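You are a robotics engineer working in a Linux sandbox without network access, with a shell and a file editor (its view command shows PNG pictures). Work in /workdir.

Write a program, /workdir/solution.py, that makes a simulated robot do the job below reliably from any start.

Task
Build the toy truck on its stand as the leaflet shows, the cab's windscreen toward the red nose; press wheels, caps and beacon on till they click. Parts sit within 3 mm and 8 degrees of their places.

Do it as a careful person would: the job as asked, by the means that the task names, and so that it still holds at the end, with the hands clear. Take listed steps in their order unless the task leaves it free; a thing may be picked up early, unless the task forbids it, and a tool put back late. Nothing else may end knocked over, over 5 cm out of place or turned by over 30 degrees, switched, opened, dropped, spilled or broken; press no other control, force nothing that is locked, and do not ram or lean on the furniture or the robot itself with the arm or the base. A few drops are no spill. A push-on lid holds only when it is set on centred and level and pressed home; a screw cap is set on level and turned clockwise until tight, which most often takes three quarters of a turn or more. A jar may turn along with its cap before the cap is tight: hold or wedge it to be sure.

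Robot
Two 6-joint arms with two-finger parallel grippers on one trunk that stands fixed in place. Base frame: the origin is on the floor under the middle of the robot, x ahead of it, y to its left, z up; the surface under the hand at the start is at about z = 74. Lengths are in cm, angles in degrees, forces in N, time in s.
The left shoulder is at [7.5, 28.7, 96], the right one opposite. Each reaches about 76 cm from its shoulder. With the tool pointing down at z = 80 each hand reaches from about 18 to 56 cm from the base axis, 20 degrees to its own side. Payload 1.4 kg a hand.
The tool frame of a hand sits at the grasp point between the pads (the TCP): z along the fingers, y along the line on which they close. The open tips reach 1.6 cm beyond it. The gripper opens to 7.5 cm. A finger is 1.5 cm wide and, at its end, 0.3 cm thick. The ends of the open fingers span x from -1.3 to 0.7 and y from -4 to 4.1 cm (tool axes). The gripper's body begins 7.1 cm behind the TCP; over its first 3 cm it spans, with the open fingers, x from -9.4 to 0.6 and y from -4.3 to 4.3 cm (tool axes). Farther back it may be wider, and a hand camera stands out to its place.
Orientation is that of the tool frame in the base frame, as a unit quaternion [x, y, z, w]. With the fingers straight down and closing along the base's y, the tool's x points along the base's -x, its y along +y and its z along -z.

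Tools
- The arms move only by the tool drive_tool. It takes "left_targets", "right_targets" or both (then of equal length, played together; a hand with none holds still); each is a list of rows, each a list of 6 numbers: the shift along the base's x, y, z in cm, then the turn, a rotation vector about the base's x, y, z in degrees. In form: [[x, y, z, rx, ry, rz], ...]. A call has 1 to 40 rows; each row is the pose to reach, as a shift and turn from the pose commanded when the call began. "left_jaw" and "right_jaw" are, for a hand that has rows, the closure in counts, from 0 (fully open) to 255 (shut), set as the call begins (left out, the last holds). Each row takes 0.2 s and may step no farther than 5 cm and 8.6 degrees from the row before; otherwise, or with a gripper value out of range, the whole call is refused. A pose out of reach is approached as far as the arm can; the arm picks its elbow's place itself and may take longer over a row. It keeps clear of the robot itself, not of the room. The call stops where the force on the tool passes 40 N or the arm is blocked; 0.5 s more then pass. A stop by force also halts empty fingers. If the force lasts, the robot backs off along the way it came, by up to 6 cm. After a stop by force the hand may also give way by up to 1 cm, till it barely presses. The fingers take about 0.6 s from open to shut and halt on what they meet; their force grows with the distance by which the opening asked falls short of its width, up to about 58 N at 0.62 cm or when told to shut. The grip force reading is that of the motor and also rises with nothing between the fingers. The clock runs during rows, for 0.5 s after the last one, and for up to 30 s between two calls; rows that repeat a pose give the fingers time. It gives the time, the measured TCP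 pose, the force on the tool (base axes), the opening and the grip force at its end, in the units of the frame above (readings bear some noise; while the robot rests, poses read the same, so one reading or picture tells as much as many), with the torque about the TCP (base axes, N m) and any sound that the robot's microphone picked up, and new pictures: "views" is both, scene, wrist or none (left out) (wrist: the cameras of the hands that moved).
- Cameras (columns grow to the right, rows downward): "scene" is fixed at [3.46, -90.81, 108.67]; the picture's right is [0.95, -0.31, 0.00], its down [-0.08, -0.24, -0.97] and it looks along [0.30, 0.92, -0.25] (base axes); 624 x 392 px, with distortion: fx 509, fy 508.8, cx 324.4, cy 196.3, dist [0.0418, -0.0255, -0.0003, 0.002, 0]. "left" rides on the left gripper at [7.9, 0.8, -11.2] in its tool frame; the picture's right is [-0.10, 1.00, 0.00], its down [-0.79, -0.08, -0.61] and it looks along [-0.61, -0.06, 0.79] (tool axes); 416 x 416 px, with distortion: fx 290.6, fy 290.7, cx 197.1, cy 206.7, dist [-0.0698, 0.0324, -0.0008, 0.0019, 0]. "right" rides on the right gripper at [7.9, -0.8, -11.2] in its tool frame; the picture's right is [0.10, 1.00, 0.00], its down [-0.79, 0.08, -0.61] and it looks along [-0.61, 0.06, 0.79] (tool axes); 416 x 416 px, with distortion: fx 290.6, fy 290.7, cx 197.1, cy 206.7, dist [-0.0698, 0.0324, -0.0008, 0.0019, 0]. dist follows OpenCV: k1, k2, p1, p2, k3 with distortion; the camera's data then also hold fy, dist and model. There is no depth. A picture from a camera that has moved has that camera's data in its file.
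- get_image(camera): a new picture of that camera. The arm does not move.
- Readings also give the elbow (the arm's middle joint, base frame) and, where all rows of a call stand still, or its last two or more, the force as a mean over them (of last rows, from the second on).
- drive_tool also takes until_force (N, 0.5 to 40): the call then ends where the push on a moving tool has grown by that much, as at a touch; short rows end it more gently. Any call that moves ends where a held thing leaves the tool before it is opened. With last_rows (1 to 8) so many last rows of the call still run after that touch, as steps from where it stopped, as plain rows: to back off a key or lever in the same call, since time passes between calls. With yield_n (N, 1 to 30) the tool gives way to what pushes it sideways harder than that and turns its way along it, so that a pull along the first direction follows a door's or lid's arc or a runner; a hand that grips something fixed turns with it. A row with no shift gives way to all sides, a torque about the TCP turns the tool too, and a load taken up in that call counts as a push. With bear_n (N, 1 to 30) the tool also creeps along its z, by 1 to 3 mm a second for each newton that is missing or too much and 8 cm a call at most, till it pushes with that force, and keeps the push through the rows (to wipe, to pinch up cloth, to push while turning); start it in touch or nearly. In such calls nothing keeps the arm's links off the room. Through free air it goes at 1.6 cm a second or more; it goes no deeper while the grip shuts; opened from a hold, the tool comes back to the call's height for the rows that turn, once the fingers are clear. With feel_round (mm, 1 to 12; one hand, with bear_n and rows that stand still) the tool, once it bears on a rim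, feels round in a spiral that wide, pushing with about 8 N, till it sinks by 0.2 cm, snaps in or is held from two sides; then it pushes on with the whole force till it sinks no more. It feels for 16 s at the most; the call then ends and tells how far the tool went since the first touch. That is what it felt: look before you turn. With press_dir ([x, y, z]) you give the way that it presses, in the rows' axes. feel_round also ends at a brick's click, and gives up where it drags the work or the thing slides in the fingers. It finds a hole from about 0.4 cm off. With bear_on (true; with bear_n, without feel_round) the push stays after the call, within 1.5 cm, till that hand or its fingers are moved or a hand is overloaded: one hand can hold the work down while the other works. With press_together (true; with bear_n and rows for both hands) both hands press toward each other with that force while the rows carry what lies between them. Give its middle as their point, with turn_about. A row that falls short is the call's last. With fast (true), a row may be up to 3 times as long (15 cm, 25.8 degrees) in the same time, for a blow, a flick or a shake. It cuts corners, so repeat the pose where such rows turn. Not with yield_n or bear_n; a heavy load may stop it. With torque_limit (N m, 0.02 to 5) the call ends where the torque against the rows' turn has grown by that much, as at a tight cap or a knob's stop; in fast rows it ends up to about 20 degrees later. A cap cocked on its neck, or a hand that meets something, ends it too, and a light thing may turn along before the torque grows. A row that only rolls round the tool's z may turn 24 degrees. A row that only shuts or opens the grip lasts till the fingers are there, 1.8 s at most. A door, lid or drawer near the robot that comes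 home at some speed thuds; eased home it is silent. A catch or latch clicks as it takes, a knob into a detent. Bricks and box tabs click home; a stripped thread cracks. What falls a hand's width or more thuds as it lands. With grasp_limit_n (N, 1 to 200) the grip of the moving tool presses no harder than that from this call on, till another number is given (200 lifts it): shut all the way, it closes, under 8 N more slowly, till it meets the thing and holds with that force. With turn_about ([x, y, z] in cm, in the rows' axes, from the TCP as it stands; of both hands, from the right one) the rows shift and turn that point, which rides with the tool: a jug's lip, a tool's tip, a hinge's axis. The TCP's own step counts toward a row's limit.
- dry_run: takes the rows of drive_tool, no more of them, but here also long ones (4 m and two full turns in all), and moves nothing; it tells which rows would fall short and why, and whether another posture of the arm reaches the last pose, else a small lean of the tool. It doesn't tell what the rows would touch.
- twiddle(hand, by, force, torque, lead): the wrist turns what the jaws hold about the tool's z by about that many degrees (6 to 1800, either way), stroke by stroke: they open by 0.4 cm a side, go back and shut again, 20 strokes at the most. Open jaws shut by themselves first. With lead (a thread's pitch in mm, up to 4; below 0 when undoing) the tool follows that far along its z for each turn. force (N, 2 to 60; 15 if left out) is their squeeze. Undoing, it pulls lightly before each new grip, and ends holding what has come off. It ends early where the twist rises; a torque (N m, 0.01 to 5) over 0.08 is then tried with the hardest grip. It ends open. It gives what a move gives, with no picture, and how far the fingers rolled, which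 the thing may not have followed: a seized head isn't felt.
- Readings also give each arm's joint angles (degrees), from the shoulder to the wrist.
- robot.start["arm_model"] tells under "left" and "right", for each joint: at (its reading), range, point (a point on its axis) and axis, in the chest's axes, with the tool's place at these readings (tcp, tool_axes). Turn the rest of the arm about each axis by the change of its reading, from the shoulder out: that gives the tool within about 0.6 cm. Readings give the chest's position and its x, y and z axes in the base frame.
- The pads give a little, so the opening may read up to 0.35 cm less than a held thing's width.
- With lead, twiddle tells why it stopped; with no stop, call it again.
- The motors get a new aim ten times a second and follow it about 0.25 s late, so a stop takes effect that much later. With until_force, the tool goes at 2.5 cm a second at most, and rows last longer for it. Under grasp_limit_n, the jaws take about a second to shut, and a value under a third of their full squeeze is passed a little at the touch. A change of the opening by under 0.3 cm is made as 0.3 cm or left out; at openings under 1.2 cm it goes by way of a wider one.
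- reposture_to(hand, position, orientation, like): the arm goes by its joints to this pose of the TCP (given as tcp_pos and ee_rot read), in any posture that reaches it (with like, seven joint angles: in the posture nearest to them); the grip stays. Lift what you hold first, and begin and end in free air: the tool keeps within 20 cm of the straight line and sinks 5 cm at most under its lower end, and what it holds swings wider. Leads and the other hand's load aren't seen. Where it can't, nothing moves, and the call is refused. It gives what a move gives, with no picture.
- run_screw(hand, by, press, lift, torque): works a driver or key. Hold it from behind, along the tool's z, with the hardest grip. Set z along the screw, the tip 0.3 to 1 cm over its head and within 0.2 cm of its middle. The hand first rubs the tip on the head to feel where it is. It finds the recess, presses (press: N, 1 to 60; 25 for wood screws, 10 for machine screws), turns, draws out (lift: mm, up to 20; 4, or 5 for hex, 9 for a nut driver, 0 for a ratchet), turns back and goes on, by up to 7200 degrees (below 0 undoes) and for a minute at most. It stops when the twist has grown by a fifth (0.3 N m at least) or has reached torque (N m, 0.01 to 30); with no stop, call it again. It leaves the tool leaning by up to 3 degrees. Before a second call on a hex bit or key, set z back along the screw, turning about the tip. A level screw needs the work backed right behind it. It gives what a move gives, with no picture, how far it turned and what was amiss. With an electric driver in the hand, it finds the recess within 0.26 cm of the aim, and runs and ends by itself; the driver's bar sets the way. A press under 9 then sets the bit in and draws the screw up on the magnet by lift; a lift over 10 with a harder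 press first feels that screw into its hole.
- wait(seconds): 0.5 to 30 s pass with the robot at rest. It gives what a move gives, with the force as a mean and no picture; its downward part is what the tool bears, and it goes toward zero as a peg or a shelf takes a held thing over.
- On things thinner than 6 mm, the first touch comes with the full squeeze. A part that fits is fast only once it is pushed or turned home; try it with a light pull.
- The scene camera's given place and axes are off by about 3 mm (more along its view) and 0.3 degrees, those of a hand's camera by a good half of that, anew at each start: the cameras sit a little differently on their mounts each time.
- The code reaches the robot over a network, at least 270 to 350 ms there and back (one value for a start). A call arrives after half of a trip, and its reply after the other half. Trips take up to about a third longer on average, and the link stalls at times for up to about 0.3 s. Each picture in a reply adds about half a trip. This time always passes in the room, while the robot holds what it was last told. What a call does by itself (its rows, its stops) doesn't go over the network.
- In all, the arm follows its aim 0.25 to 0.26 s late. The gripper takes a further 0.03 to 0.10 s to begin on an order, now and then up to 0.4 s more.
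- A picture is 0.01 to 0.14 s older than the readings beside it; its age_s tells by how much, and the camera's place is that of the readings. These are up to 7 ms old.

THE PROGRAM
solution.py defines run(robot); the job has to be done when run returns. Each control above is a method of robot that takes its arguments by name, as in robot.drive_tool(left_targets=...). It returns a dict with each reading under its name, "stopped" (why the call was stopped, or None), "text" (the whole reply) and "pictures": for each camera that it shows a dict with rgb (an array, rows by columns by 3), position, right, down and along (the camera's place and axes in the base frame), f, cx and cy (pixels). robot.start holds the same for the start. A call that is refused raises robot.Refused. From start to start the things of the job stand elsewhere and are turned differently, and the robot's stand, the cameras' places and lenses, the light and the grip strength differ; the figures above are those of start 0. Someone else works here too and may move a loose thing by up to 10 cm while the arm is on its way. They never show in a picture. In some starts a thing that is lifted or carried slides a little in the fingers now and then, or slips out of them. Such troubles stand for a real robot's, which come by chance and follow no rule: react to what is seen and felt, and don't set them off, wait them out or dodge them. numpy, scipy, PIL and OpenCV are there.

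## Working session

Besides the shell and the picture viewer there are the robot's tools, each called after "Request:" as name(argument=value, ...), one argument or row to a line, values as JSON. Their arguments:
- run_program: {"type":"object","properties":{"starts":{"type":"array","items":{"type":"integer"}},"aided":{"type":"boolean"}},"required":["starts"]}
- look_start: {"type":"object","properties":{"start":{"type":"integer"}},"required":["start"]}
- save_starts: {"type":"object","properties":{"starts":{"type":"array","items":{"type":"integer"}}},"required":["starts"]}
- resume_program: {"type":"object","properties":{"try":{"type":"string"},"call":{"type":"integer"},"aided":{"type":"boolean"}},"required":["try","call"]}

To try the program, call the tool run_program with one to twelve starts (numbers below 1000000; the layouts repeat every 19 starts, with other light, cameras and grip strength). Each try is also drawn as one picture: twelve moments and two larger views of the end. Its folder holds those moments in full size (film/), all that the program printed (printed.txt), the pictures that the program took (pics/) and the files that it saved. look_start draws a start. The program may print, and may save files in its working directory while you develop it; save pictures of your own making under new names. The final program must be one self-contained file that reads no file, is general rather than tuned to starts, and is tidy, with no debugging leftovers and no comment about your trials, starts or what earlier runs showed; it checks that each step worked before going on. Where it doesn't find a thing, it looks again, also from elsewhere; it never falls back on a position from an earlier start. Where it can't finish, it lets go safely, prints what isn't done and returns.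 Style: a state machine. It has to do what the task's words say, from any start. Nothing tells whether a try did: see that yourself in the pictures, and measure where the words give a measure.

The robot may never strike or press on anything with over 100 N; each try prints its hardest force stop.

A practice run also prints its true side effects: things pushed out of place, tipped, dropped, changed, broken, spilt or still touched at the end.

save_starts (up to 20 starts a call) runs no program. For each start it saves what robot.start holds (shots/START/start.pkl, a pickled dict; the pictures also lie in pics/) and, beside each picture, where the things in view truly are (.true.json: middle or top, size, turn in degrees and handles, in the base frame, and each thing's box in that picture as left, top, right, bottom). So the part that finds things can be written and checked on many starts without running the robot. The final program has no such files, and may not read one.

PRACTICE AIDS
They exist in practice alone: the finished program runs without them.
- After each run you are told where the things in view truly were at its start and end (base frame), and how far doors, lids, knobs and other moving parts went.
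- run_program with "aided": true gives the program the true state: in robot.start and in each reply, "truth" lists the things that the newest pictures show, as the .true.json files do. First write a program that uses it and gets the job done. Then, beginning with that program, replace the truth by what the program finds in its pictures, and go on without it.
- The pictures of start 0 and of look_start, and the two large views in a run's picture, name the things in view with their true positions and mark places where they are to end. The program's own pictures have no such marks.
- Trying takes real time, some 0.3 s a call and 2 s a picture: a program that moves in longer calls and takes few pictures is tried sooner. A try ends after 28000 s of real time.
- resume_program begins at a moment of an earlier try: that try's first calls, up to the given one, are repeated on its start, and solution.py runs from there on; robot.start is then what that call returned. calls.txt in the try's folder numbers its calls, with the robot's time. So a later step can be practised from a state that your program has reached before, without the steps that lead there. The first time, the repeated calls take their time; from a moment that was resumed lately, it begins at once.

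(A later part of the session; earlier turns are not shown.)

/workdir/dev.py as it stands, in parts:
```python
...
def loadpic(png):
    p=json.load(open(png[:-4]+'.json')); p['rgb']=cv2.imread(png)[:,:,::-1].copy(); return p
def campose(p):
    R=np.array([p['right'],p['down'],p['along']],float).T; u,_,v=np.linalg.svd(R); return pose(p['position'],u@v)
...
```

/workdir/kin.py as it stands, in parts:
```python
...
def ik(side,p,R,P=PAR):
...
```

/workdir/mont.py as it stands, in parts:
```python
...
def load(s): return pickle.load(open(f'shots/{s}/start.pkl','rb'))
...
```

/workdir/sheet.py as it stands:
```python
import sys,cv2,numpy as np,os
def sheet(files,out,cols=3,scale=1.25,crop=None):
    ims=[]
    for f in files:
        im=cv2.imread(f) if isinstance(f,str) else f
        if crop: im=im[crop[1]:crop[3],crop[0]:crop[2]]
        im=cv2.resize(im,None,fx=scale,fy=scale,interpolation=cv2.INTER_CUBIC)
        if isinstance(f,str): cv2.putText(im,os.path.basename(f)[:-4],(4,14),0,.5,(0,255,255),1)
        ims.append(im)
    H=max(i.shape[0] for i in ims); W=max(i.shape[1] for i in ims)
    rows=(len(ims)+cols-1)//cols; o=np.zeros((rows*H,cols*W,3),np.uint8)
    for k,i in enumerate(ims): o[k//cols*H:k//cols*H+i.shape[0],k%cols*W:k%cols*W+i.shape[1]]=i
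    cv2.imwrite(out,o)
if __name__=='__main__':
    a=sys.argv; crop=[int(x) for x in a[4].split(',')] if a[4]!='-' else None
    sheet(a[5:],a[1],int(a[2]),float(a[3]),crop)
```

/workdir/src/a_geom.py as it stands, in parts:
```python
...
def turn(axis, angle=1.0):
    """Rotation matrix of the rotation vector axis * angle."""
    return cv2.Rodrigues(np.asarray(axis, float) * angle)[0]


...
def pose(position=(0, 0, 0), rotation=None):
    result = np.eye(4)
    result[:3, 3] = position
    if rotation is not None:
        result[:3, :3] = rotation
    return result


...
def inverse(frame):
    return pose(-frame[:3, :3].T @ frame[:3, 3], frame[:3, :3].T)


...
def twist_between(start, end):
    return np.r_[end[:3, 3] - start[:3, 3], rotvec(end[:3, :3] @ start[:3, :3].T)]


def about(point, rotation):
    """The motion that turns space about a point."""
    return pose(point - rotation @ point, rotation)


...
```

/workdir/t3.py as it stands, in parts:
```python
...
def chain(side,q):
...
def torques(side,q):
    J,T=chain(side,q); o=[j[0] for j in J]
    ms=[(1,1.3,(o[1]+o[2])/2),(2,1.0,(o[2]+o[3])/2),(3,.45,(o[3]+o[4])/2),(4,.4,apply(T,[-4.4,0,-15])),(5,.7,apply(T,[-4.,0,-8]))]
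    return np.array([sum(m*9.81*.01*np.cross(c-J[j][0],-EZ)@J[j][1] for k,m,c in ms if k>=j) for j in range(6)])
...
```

View /workdir/v/a.png

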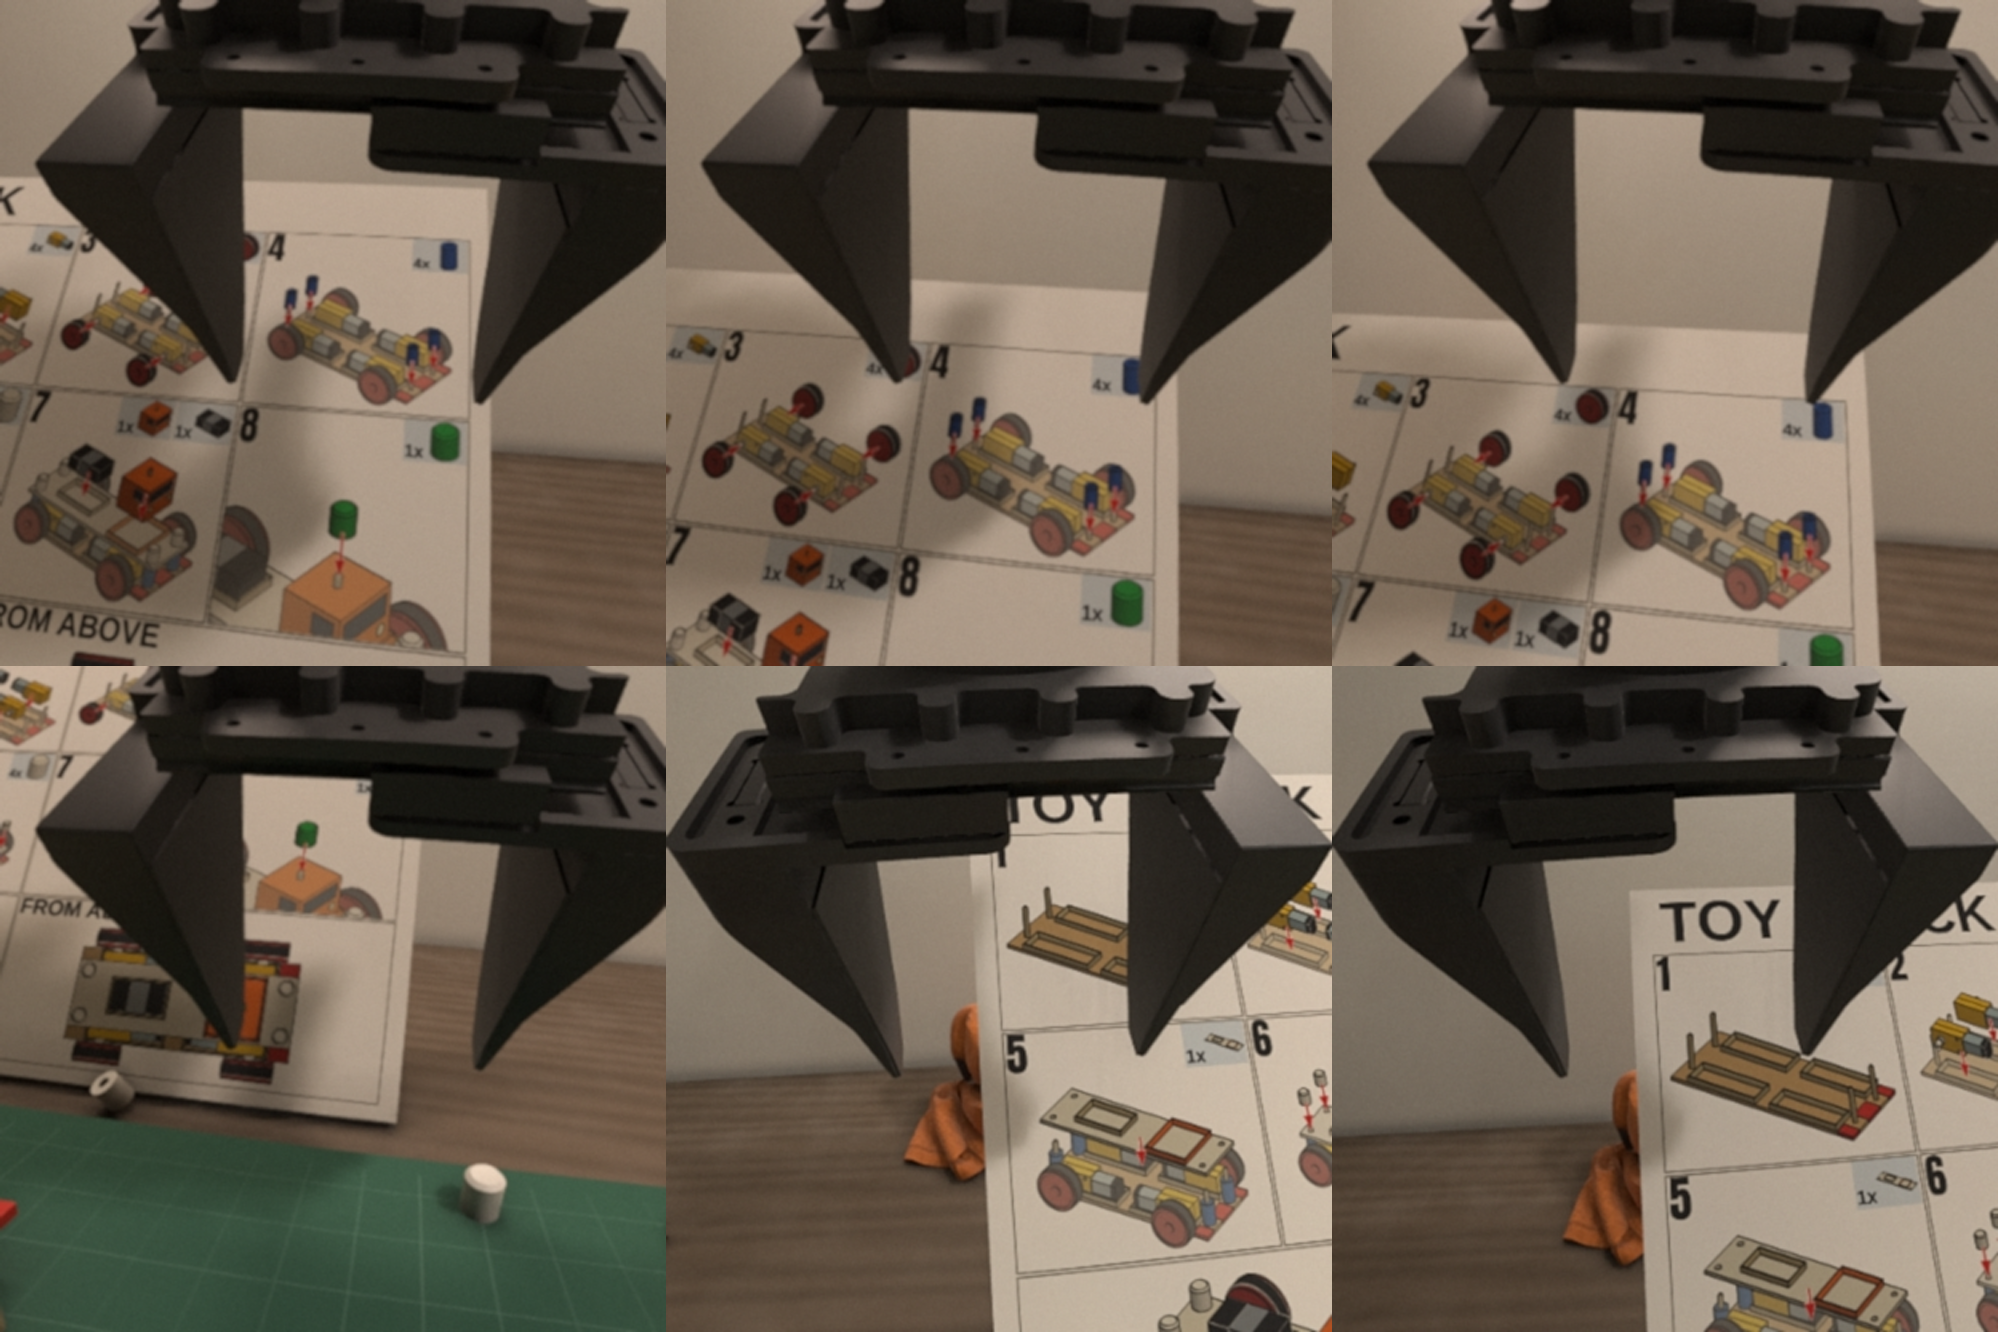

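```bash
cd /workdir; cat > t5.py <<'E'
from dev import *
import kin
exec(open('t3.py').read().split("st=pickle")[0].split("cams=pickle.load(open('ba.pkl','rb'))")[1])
p,cams=pickle.load(open('ba.pkl','rb'))
st=pickle.load(open('shots/0/start.pkl','rb'))
for h,side in (('right',-1),('left',1)):
    T0=pose(st[h+'_tcp_pos'],Rotation.from_quat(st[h+'_ee_rot']).as_matrix()); M=inverse(T0)@campose(st['pictures'][h])
    D=[]
    for n,c in cams.items():
        if h in n and n[:3] not in ('002','005','008','026'):
            g=campose(loadpic('runs/004_start0/pics/'+n))@inverse(M); q=kin.ik(side,g[:3,3],g[:3,:3])
            D.append((n,q,torques(side,q),c)); t=c@inverse(M); e=twist_between(g,t)
            print(n[:3],np.round(q/DEG),np.round(g[:3,3],1),np.round(e[:3],2),np.round(e[3:]/DEG,1),np.round(g[:3,:3].T@e[3:]/DEG,1))
    for name,(base,sep,comp,tool) in dict(off=(0,0,0,0),base=(1,0,0,0),sep=(0,1,0,0),tool=(0,0,0,1),basetool=(1,0,0,1),bsep=(1,1,0,0),bcomp=(1,0,1,0),all=(1,1,1,1)).items():
        sig=np.r_[[4*DEG]*6,[3.*base]*3,[.5*DEG*base]*3,[3*DEG*sep]*6,np.array([.5,.5,.5,2,2,2])*DEG*comp,[.2+tool]*3,[.3*DEG+3*DEG*tool]*3]+1e-7
        def err(x,d):
            x=x*sig; n,q,t,c=d; qq=q+x[:6]+x[18:24]*t
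            T=chain(side,qq)[1]; T[:3,:3]=chain(side,qq+x[12:18])[1][:3,:3]
            B=about(np.array([43,0,77.]),turn(x[9:12]))
            T=pose(x[6:9])@B@T@pose(x[24:27],turn(x[27:30]))@M
            look=pose((0,-5,20)); e=twist_between(T@look,c@look); return np.r_[e[:3]/.05,e[3:]/(.2*DEG)]
        s=least_squares(lambda x:np.concatenate([x]+[err(x,d) for d in D]),np.zeros(len(sig)),max_nfev=6)
        n=len(sig); J=s.jac[n:]; r=s.fun[n:]; Hi=np.linalg.inv(s.jac.T@s.jac); loo=[]
        for i in range(len(D)):
            Ji=J[6*i:6*i+6]; loo.append(np.linalg.solve(np.eye(6)-Ji@Hi@Ji.T,r[6*i:6*i+6])*np.r_[[.05]*3,[.2]*3])
        x=s.x*sig
        print(h,name,'cost %.0f'%s.cost,'loo',np.sqrt(np.mean(np.array(loo)**2,0)))
        print('      off',(x[:6]/DEG).round(1),'base',x[6:9].round(2),(x[9:12]/DEG).round(1),'sep',(x[12:18]/DEG).round(1),'comp',(x[18:24]/DEG).round(2),'tool',x[24:27].round(2),(x[27:]/DEG).round(1))
E
python3 t5.py
```

```text
000 [26.  7. 97. 76. 90. 26.] [ 28.8 -16.7  98.2] [-0.35  1.02 -0.38] [ 3.2 -4.   1.9] [-3.2 -4.  -2. ]
004 [27. 53. 57. 70. 90. 27.] [44.2 -7.8 84.9] [-0.34  0.79 -0.4 ] [ 3.  -3.8  1.7] [-3.  -3.8 -1.8]
006 [ 33.  31.  95.  38. 101.  32.] [41.8 -7.7 85. ] [-0.38  0.99  0.11] [ 2.5 -3.4  2.1] [-3.1 -3.4 -1.1]
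009 [37. 58. 40. 83. 90. -8.] [42.4 -3.7 88.8] [-0.08  1.49  0.05] [ 4.3 -4.4  2. ] [ 0.1 -6.1 -2. ]
010 [ 35.  45.  70.  66.  90. -55.] [43.  -8.6 86.1] [-0.43  1.09 -0.42] [ 3.4 -3.1  2. ] [ 3.1 -3.4 -2. ]
012 [ 23.  30.  93.  45.  63. -64.] [ 43.2 -10.1  86.9] [-0.16  0.67  0.25] [ 2.5 -5.1  1.9] [ 3.5 -2.5 -4.2]
013 [  8.  29. 106.  37.  46. -79.] [ 43.2 -16.4  83.7] [-0.08  0.21  0.41] [ 1.3 -6.3  1.3] [ 3.5 -1.4 -5.4]
014 [ 39.  44.  65.  71.  90. -91.] [43.9 -4.7 88.9] [-0.5   1.18 -0.19] [ 3.6 -2.8  2. ] [ 4.5 -0.9 -2. ]
016 [ 34.  25. 103.  29.  85. -10.] [40.2 -5.9 86.1] [-0.49  1.03  0.36] [ 2.6 -3.9  2.4] [-0.1 -4.6 -2.6]
017 [32. 54. 46. 80. 90. 61.] [43.4 -2.5 88.8] [-0.5   1.05 -0.27] [ 3.2 -3.5  2.1] [-4.5 -1.5 -2.1]
019 [31. 49. 57. 75. 90. 90.] [44.1 -2.2 88.7] [-0.46  1.08 -0.08] [ 3.1 -3.7  2.2] [-4.8  0.7 -2.2]
020 [23. 39. 74. 59. 72. 24.] [42.5 -6.8 89.2] [-0.38  0.78 -0.02] [ 2.6 -4.7  2.1] [-2.6 -3.8 -3.6]
022 [43. 30. 68. 82. 90. 42.] [31.2 -2.6 97.3] [-0.68  1.43 -0.31] [ 3.9 -2.7  2. ] [-3.8 -2.7 -2.1]
023 [41. 39. 82. 67. 83. 40.] [30.1 -2.7 86.4] [-0.54  1.29 -0.5 ] [ 4.  -3.2  1.7] [-3.6 -3.2 -2.4]
024 [ 53.  25.  97.  58.  90. -36.] [28.1 -4.7 87.9] [-0.73  1.37 -0.54] [ 4.3 -1.7  1.8] [ 1.7 -4.3 -1.8]
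right off cost 930 loo [0.327 0.403 0.245 0.636 0.914 0.281]
      off [ 0.9 -2.2  4.5 -6.1 -1.4 -1.2] base [ 0. -0.  0.] [-0. -0. -0.] sep [-0. -0. -0. -0.  0. -0.] comp [-0.  0.  0. -0.  0. -0.] tool [ 0.16  0.05 -0.31] [ 0.3 -0.6 -0. ]
right base cost 201 loo [0.201 0.176 0.181 0.253 0.367 0.14 ]
      off [-0.3 -0.9  1.1 -5.1 -1.4 -2.2] base [-1.74 -0.06 -0.51] [-0.6  0.  -0. ] sep [ 0. -0.  0. -0.  0. -0.] comp [ 0. -0.  0.  0. -0.  0.] tool [ 0.04  0.07 -0.14] [-0.1 -0.1 -0. ]
right sep cost 531 loo [0.245 0.346 0.25  0.258 0.392 0.147]
      off [ 0.6 -0.2  2.1 -3.3 -2.6  4.8] base [-0. -0. -0.] [-0. -0. -0.] sep [-1.4 -1.  -1.  -1.   1.5 -7.5] comp [ 0.  0. -0. -0.  0.  0.] tool [ 0.01 -0.45 -0.53] [-0.1 -0.1 -0.1]
right tool cost 925 loo [0.328 0.402 0.243 0.66  0.916 0.282]
      off [ 0.9 -2.1  4.5 -6.1 -1.4 -0.7] base [-0. -0.  0.] [ 0. -0. -0.] sep [-0. -0. -0. -0.  0. -0.] comp [ 0.  0.  0. -0.  0. -0.] tool [ 0.17  0.02 -0.33] [ 0.4 -0.7 -0.5]
right basetool cost 200 loo [0.202 0.176 0.181 0.254 0.367 0.14 ]
      off [-0.3 -0.9  1.1 -5.1 -1.4 -1.3] base [-1.74 -0.05 -0.51] [-0.6  0.  -0. ] sep [-0. -0. -0. -0.  0.  0.] comp [ 0.  0. -0.  0.  0.  0.] tool [ 0.04  0.   -0.15] [-0.1 -0.1 -0.9]
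right bsep cost 196 loo [0.202 0.177 0.181 0.248 0.375 0.145]
      off [-0.2 -0.9  1.  -4.6 -1.2 -1.2] base [-1.63 -0.05 -0.63] [-0.8  0.1 -0. ] sep [-0.1 -0.2 -0.2 -0.2 -0.4 -1. ] comp [-0. -0. -0. -0.  0. -0.] tool [ 0.02  0.   -0.18] [-0.  -0.1 -0. ]
right bcomp cost 187 loo [0.19  0.179 0.199 0.269 0.405 0.147]
      off [-0.3  0.5 -1.4 -5.8 -1.4 -2.2] base [-1.69  0.01  0.51] [-0.2 -0.4 -0. ] sep [-0. -0. -0.  0. -0. -0.] comp [ 0.   -0.05  0.55 -0.36  1.1  -0.05] tool [0.05 0.08 0.06] [-0.1 -0.2 -0. ]
right all cost 183 loo [0.192 0.182 0.205 0.283 0.409 0.148]
      off [-0.2  0.6 -1.5 -5.4 -1.1 -1.2] base [-1.64  0.02  0.44] [-0.5 -0.3 -0. ] sep [-0.  -0.2 -0.2 -0.2 -0.5 -0.4] comp [ 0.   -0.06  0.55 -0.35  1.12 -0.07] tool [0.04 0.01 0.05] [-0.  -0.1 -0.5]
000 [41. 12. 83. 85. 90. 41.] [ 26.    8.8 101.7] [-0.3  -0.24  0.15] [-1.   0.1  0.8] [ 1.   0.1 -0.8]
030 [ 40.  40.  80.  44. 103.  38.] [41.9  0.7 84.9] [-0.35  0.12 -0.1 ] [-1.1  0.1  0.2] [ 0.9  0.1 -0.6]
032 [ 49.  62.  40.  65. 105.  46.] [42.  -9.3 85. ] [-0.33  0.19 -0.35] [-0.9  0.3  0.2] [ 0.7  0.3 -0.5]
033 [ 53.  34.  94.  27. 120.  47.] [38.2 -4.4 84.7] [-0.32  0.24 -0.38] [-0.7  0.6 -0. ] [ 0.6  0.6 -0.4]
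034 [ 41.  58.  45.  77.  90. -48.] [43.3  1.4 86.2] [-0.16 -0.02 -0.25] [-1.3  0.3  0.7] [ 0.3 -1.3 -0.7]
036 [ 31.  35.  85.  43.  65. -55.] [43.1  3.  86.7] [-0.03  0.3   0.06] [-1.3  0.1  0.5] [-0.1 -1.3 -0.5]
037 [ 18.  30. 106.  27.  48. -65.] [43.1  9.5 83.5] [-0.02  0.36  0.33] [-1.3 -0.3  0.5] [-0.6 -1.3 -0.2]
038 [42. 33. 90. 31. 89. -3.] [40.4 -1.3 86.2] [-0.24  0.27 -0.04] [-1.1  0.1  0.1] [ 0.7 -0.7 -0.4]
040 [31. 47. 61. 62. 74. 32.] [42.7 -0.2 89.5] [-0.17  0.26  0.08] [-1.  -0.3  0.3] [ 1.  -0.4 -0.2]
041 [47. 51. 61. 75. 83. 46.] [30.3 -4.3 86.4] [-0.03  0.04 -0.12] [-1.2  0.1  0.8] [ 1.4  0.1 -0.6]
042 [ 59.  38.  77.  65.  90. -31.] [28.2 -2.3 87.7] [-0.1   0.05 -0.45] [-1.1  0.8  0.9] [ 0.8 -1.1 -0.9]
044 [ 43.   9. 129.  17.  65. -41.] [28.3  3.6 85.3] [-0.1   0.2   0.03] [-1.1  0.3  0.2] [ 0.1 -1.1 -0.3]
left off cost 130 loo [0.128 0.084 0.178 0.328 0.365 0.185]
      off [-0.5  0.   0.9 -1.1 -1.5  0. ] base [-0. -0.  0.] [ 0. -0.  0.] sep [-0. -0. -0. -0.  0.  0.] comp [-0.  0.  0. -0.  0.  0.] tool [ 0.12  0.08 -0.34] [-0.4 -0.4 -0. ]
left base cost 38 loo [0.085 0.082 0.075 0.208 0.162 0.162]
      off [-0.6  0.9 -0.1 -0.8 -1.9  0.1] base [-0.18  0.26  0.14] [ 0.4 -0.8  0. ] sep [-0. -0. -0. -0.  0.  0.] comp [ 0.  0.  0.  0. -0. -0.] tool [ 0.03  0.12 -0.39] [-0.1 -0.2 -0. ]
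left sep cost 74 loo [0.109 0.057 0.168 0.097 0.155 0.178]
      off [-0.8  0.4  0.5 -0.6 -2.7 -0.7] base [0. 0. 0.] [ 0. -0.  0.] sep [-0.2 -0.2 -0.2 -0.2  1.6  0.3] comp [-0.  0.  0. -0.  0. -0.] tool [ 0.04  0.08 -0.38] [ 0.1 -0.2 -0. ]
left tool cost 127 loo [0.129 0.082 0.177 0.351 0.361 0.185]
      off [-0.5  0.1  0.9 -1.1 -1.5  0. ] base [ 0.  0. -0.] [ 0. -0.  0.] sep [-0. -0. -0. -0.  0.  0.] comp [ 0.  0.  0. -0.  0.  0.] tool [ 0.12  0.07 -0.35] [-0.4 -0.4 -0. ]
left basetool cost 35 loo [0.083 0.082 0.074 0.22  0.163 0.163]
      off [-0.6  0.9 -0.1 -0.8 -1.9  0. ] base [-0.16  0.25  0.12] [ 0.4 -0.8  0. ] sep [-0. -0. -0. -0.  0.  0.] comp [-0.  0.  0.  0.  0.  0.] tool [ 0.02  0.11 -0.42] [-0.1 -0.2 -0.1]
left bsep cost 32 loo [0.075 0.071 0.074 0.173 0.167 0.156]
      off [-0.6  0.9 -0.1 -0.5 -2.2 -0.7] base [-0.04  0.26  0.11] [ 0.4 -0.8  0. ] sep [-0.3 -0.1 -0.1 -0.1  0.4  0.6] comp [-0.  0.  0.  0.  0.  0.] tool [-0.01  0.06 -0.44] [ 0.  -0.2 -0. ]
left bcomp cost 27 loo [0.076 0.072 0.074 0.189 0.17  0.142]
      off [-0.6  0.4 -0.2 -0.7 -2.   0.2] base [-0.04  0.23  0.37] [ 0.3 -1.   0. ] sep [-0. -0. -0. -0.  0.  0.] comp [0.   0.04 0.03 0.5  1.08 0.26] tool [ 0.04  0.1  -0.17] [-0.1 -0.3 -0. ]
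left all cost 23 loo [0.077 0.073 0.083 0.181 0.167 0.14 ]
      off [-0.6  0.5  0.  -0.4 -2.2 -0.2] base [0.04 0.24 0.27] [ 0.3 -0.9  0. ] sep [-0.3 -0.1 -0.1 -0.1  0.3  0.1] comp [ 0.    0.03 -0.03  0.45  0.88  0.27] tool [ 0.02  0.08 -0.26] [-0.  -0.3 -0.1]
```

```bash
cd /workdir; python3 - <<'E'
import cv2
from sheet import sheet
d='runs/004_start0/pics/'
def c(n,x,y,r=62,s=4): 
    im=cv2.imread(d+n+'.png'); im=cv2.copyMakeBorder(im,80,80,80,80,0); return cv2.resize(im[y+80-r:y+80+r,x+80-r:x+80+r],(496,496),interpolation=cv2.INTER_CUBIC)
sheet([c('047_left',212,115),c('048_left',205,110),c('049_left',212,115),c('051_left',205,105),c('052_left',212,120,45),c('057_left',208,110,45),c('060_right',190,112),c('063_right',203,110),c('064_right',168,118),c('060_right',322,35,30),c('061_right',308,105,30),c('076_right',190,115,60)],'v/a.png',4,1)
E
python3 - <<'E'
import json,glob
for s in range(19):
    t=json.load(open(glob.glob(f'/workdir/shots/{s}/pics/*scene*.true.json')[0]))['things']
    print(s,[ (x['centre'],x['yaw']) for x in t if 'deck' in x['name']], sorted(set(x['foot_top_z'][0] for x in t if x['tilt']==0)))
E
```

```text
0 [([29.0, -3.5, 76.6], -91.0)] [74.0, 75.1, 76.1]
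1 [([34.0, -13.5, 76.6], -91.0)] [74.0, 75.1, 76.1]
2 [([24.0, -8.5, 76.6], -91.0)] [74.0, 75.1, 76.1]
3 [([24.0, 1.5, 76.6], -91.0)] [74.0, 75.1, 76.1]
4 [([29.0, -8.5, 76.6], -91.0)] [74.0, 75.1, 76.1]
5 [([39.0, 1.5, 76.6], -91.0)] [74.0, 75.1, 76.1]
6 [([39.0, 6.5, 76.6], -91.0)] [74.0, 75.1, 76.1]
7 [([24.0, 1.5, 76.6], -91.0)] [74.0, 75.1, 76.1]
8 [([34.0, -3.5, 76.6], -91.0)] [74.0, 75.1, 76.1]
9 [([44.0, 6.5, 76.6], -91.0)] [74.0, 75.1, 76.1]
10 [([29.0, -8.5, 76.6], -91.0)] [74.0, 75.1, 76.1]
11 [([39.0, 6.5, 76.6], -91.0)] [75.1, 76.1]
12 [([34.0, -3.5, 76.6], -91.0)] [74.0, 75.1, 76.1]
13 [([34.0, 6.5, 76.6], -91.0)] [74.0, 75.1, 76.1]
14 [([34.0, -8.5, 76.6], -91.0)] [74.0, 75.1, 76.1]
15 [([34.0, -8.5, 76.6], -91.0)] [74.0, 75.1, 76.1]
16 [([39.0, 1.5, 76.6], -91.0)] [74.0, 75.1, 76.1]
17 [([39.0, -3.5, 76.6], -91.0)] [74.0, 75.1, 76.1]
18 [([29.0, -8.5, 76.6], -91.0)] [74.0, 75.1, 76.1]
```

View /workdir/v/a.png

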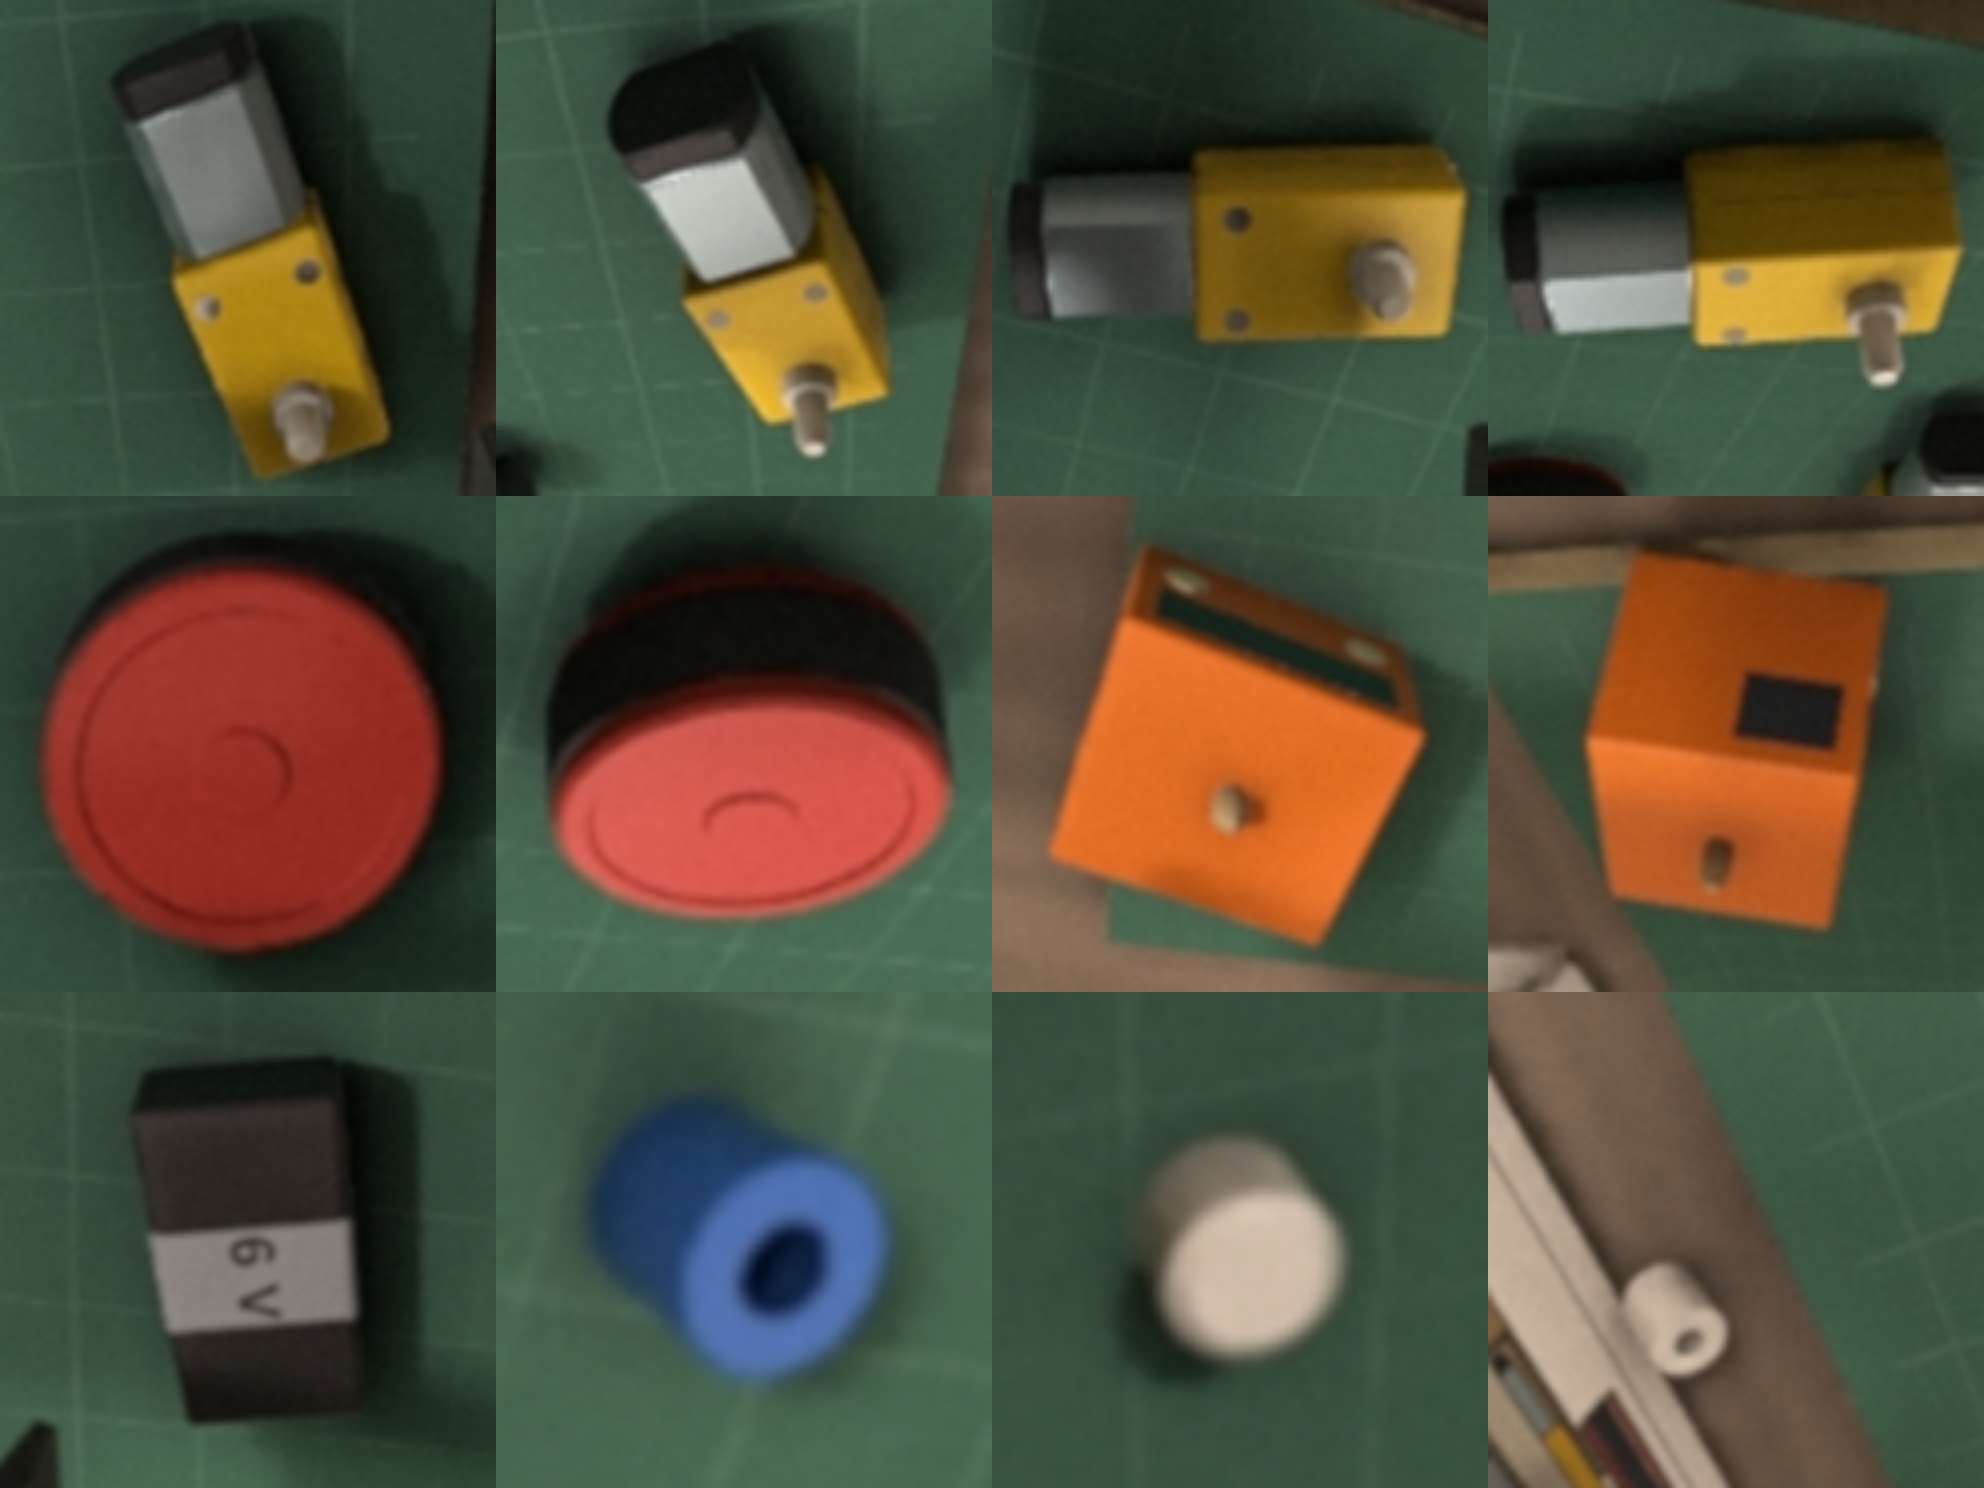

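```bash
cd /workdir; python3 - <<'E'
import pickle
print({k:round(float(v),3) for k,v in pickle.load(open('ba.pkl','rb'))[0].items()})
L=pickle.load(open('runs/005_start0/log.pkl','rb'))
r=L[2]['r']; print({k:v for k,v in r.items() if k!='text'}); print(r['text'])
p=L[2]['pics']['left']; print({k:v for k,v in p.items() if k!='rgb'})
E
python3 - <<'E'
import cv2
from sheet import sheet
import glob
fs=sorted(glob.glob('/workdir/runs/005_start0/pics/*.png')); print([f[-14:] for f in fs])
E
```

```text
{'cx': 42.979, 'cy': -3.491, 'cz': 77.042, 'cyaw': 0.002, 'L': 9.305, 'W': 3.906, 'th': 0.375, 'px': 8.395, 'py': 1.901, 'pr': 0.243, 'ph': 3.48, 'pt': 3.3, 'x0': 0.687, 'x1': 7.602, 'y0': 1.377, 'y1': 3.919, 'wall': 0.218, 'fh': 0.615, 'rx': 7.698, 'r1': 1.08, 'r2': 2.717, 'sx': 1.604, 'sy0': 4.005, 'sy1': 4.769, 'sz': 0.0, 'ex0': 9.38, 'ex1': 10.187, 'ey': 1.202, 'ez': 0.019, 'by': 2.148, 'bz': -0.405, 'dt': 0.366, 'hx': 8.384, 'hy': 1.895, 'hr': 0.269, 'ox0': 2.306, 'ox1': 6.874, 'oy': 2.577, 'oh': 0.505, 'ow': 0.221, 'bx0': -6.19, 'bx1': -1.015, 'bty': 1.573, 'bh': 0.47, 'bw': 0.257, 'dW': 2.797, 'dyaw': 0.006, 'mx0': 23.523, 'mx1': 53.389, 'my0': -37.302, 'my1': 30.345}
{'stopped': None, 'clock': 8.7, 'left_tcp_pos': [36.17, 7.9, 102.35], 'left_ee_rot': [0.639, 0.643, -0.298, 0.299], 'left_ft_force': [-2.5, 0.7, -0.6], 'left_ft_torque': [0.04, -0.02, 0.04], 'left_grip_width': 7.51, 'left_finger_force': 0.1, 'left_joint angles': [22.1, 4.9, 0.0, 96.9, 53.9, 45.0, -57.4], 'left_elbow': [9.89, 28.4, 122.29], 'right_tcp_pos': [34.7, -5.23, 92.07], 'right_ee_rot': [-0.004, 1.0, -0.001, -0.005], 'right_ft_force': [-1.6, -1.3, -0.3], 'right_ft_torque': [0.0, 0.04, 0.0], 'right_grip_width': 7.51, 'right_finger_force': 0.1, 'right_joint angles': [36.7, 33.1, 0.0, 75.4, 72.0, 89.7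, 36.2], 'right_elbow': [19.19, -20.2, 118.11], "left joints allow a turn about the tool's z of": [60.0, -180.0], 'chest position': [-0.01, -0.03, 95.99], 'chest axes': [[1.0, 0.0, 0.0], [0.0, 1.0, 0.0], [0.0, 0.0, 1.0]], 'truth': [{'name': 'drive motor', 'centre': [36.8, 27.0, 76.7], 'size': [6.3, 2.2, 3.2], 'yaw': -163.0, 'tilt': 0, 'foot_top_z': [75.1, 78.3]}, {'name': 'drive motor', 'centre': [45.0, 12.2, 76.7], 'size': [6.3, 2.2, 3.2], 'yaw': 100.0, 'tilt': 0, 'foot_top_z': [75.1, 78.3]}, {'name': 'drive motor', 'centre': [55.2, 33.3, 75.6], 'size': [6.3, 2.2, 3.2], 'yaw': 73.0, 'tilt': 0, 'foot_top_z': [74.0, 77.2]}, {'name': 'drive motor', 'centre': [50.2, 14.5, 76.7], 'size': [6.3, 2.2, 3.2], 'yaw': -85.0, 'tilt': 0, 'foot_top_z': [75.1, 78.3]}, {'name': 'spacer', 'centre': [21.6, -25.3, 74.6], 'size': [1.3, 1.3, 2.3], 'yaw': 93.0, 'tilt': 90, 'foot_top_z': [73.8, 75.4]}, {'name': 'spacer', 'centre': [23.7, -21.1, 76.2], 'size': [1.3, 1.3, 2.3], 'yaw': 123.0, 'tilt': 0, 'foot_top_z': [75.1, 77.4]}, {'name': 'spacer', 'centre': [41.7, -39.2, 75.1], 'size': [1.3, 1.3, 2.3], 'yaw': 164.0, 'tilt': 0, 'foot_top_z': [74.0, 76.3]}, {'name': 'spacer', 'centre': [42.7, -28.6, 76.2], 'size': [1.3, 1.3, 2.3], 'yaw': -95.0, 'tilt': 0, 'foot_top_z': [75.1, 77.4]}, {'name': 'truck deck', 'centre': [29.0, -3.5, 76.6], 'size': [18.6, 5.6, 1.0], 'yaw': -91.0, 'tilt': 0, 'foot_top_z': [76.1, 77.1]}, {'name': 'truck cab', 'centre': [48.2, -35.5, 77.3], 'size': [4.0, 4.6, 4.4], 'yaw': 166.0, 'tilt': 0, 'foot_top_z': [75.1, 79.5]}, {'name': 'battery pack', 'centre': [31.9, -18.9, 75.9], 'size': [4.6, 2.6, 1.7], 'yaw': 12.0, 'tilt': 0, 'foot_top_z': [75.1, 76.8]}, {'name': 'bottle cap wheel', 'centre': [26.7, 21.5, 75.9], 'size': [4.2, 4.2, 1.6], 'yaw': -105.0, 'tilt': 0, 'foot_top_z':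 [75.1, 76.7]}, {'name': 'bottle cap wheel', 'centre': [24.2, 11.0, 75.9], 'size': [4.2, 4.2, 1.6], 'yaw': 102.0, 'tilt': 0, 'foot_top_z': [75.1, 76.7]}, {'name': 'bottle cap wheel', 'centre': [36.5, 34.7, 74.8], 'size': [4.2, 4.2, 1.6], 'yaw': -60.0, 'tilt': 0, 'foot_top_z': [74.0, 75.6]}, {'name': 'bottle cap wheel', 'centre': [35.8, 16.0, 75.9], 'size': [4.2, 4.2, 1.6], 'yaw': -90.0, 'tilt': 0, 'foot_top_z': [75.1, 76.7]}, {'name': 'post cap', 'centre': [55.7, -9.7, 74.9], 'size': [1.3, 1.3, 1.4], 'yaw': 34.0, 'tilt': 149, 'foot_top_z': [73.9, 75.9]}]}
clock: 8.7
left_tcp_pos: [36.17, 7.9, 102.35]
left_ee_rot: [0.639, 0.643, -0.298, 0.299]
left_ft_force: [-2.5, 0.7, -0.6]
left_ft_torque: [0.04, -0.02, 0.04]
left_grip_width: 7.51
left_finger_force: 0.1
left_joint angles: [22.1, 4.9, 0.0, 96.9, 53.9, 45.0, -57.4]
left_elbow: [9.89, 28.4, 122.29]
right_tcp_pos: [34.7, -5.23, 92.07]
right_ee_rot: [-0.004, 1.0, -0.001, -0.005]
right_ft_force: [-1.6, -1.3, -0.3]
right_ft_torque: [0.0, 0.04, 0.0]
right_grip_width: 7.51
right_finger_force: 0.1
right_joint angles: [36.7, 33.1, 0.0, 75.4, 72.0, 89.7, 36.2]
right_elbow: [19.19, -20.2, 118.11]
left joints allow a turn about the tool's z of: [60.0, -180.0]
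chest position: [-0.01, -0.03, 95.99]
chest axes: [[1.0, 0.0, 0.0], [0.0, 1.0, 0.0], [0.0, 0.0, 1.0]]
{'position': array([ 36.87,  21.6 , 103.58]), 'right': array([ 0.9957, -0.0567,  0.0731]), 'down': array([-0.0754, -0.0402,  0.9963]), 'along': array([-0.0535, -0.9976, -0.0443]), 'f': 290.6, 'cx': 197.1, 'cy': 206.7, 'fy': 290.7, 'dist': array([-0.0698,  0.0324, -0.0008,  0.0019,  0.    ]), 'model': 'radial', 'age_s': 0.031}
['s/000_left.png', '/000_right.png', '/000_scene.png', 's/003_left.png', '/005_right.png', 's/006_left.png', '/007_right.png', 's/009_left.png', '/010_right.png', 's/011_left.png', '/016_right.png', '/017_right.png', '/018_right.png', '/020_right.png', '/021_right.png', '/022_right.png', '/024_right.png']
```

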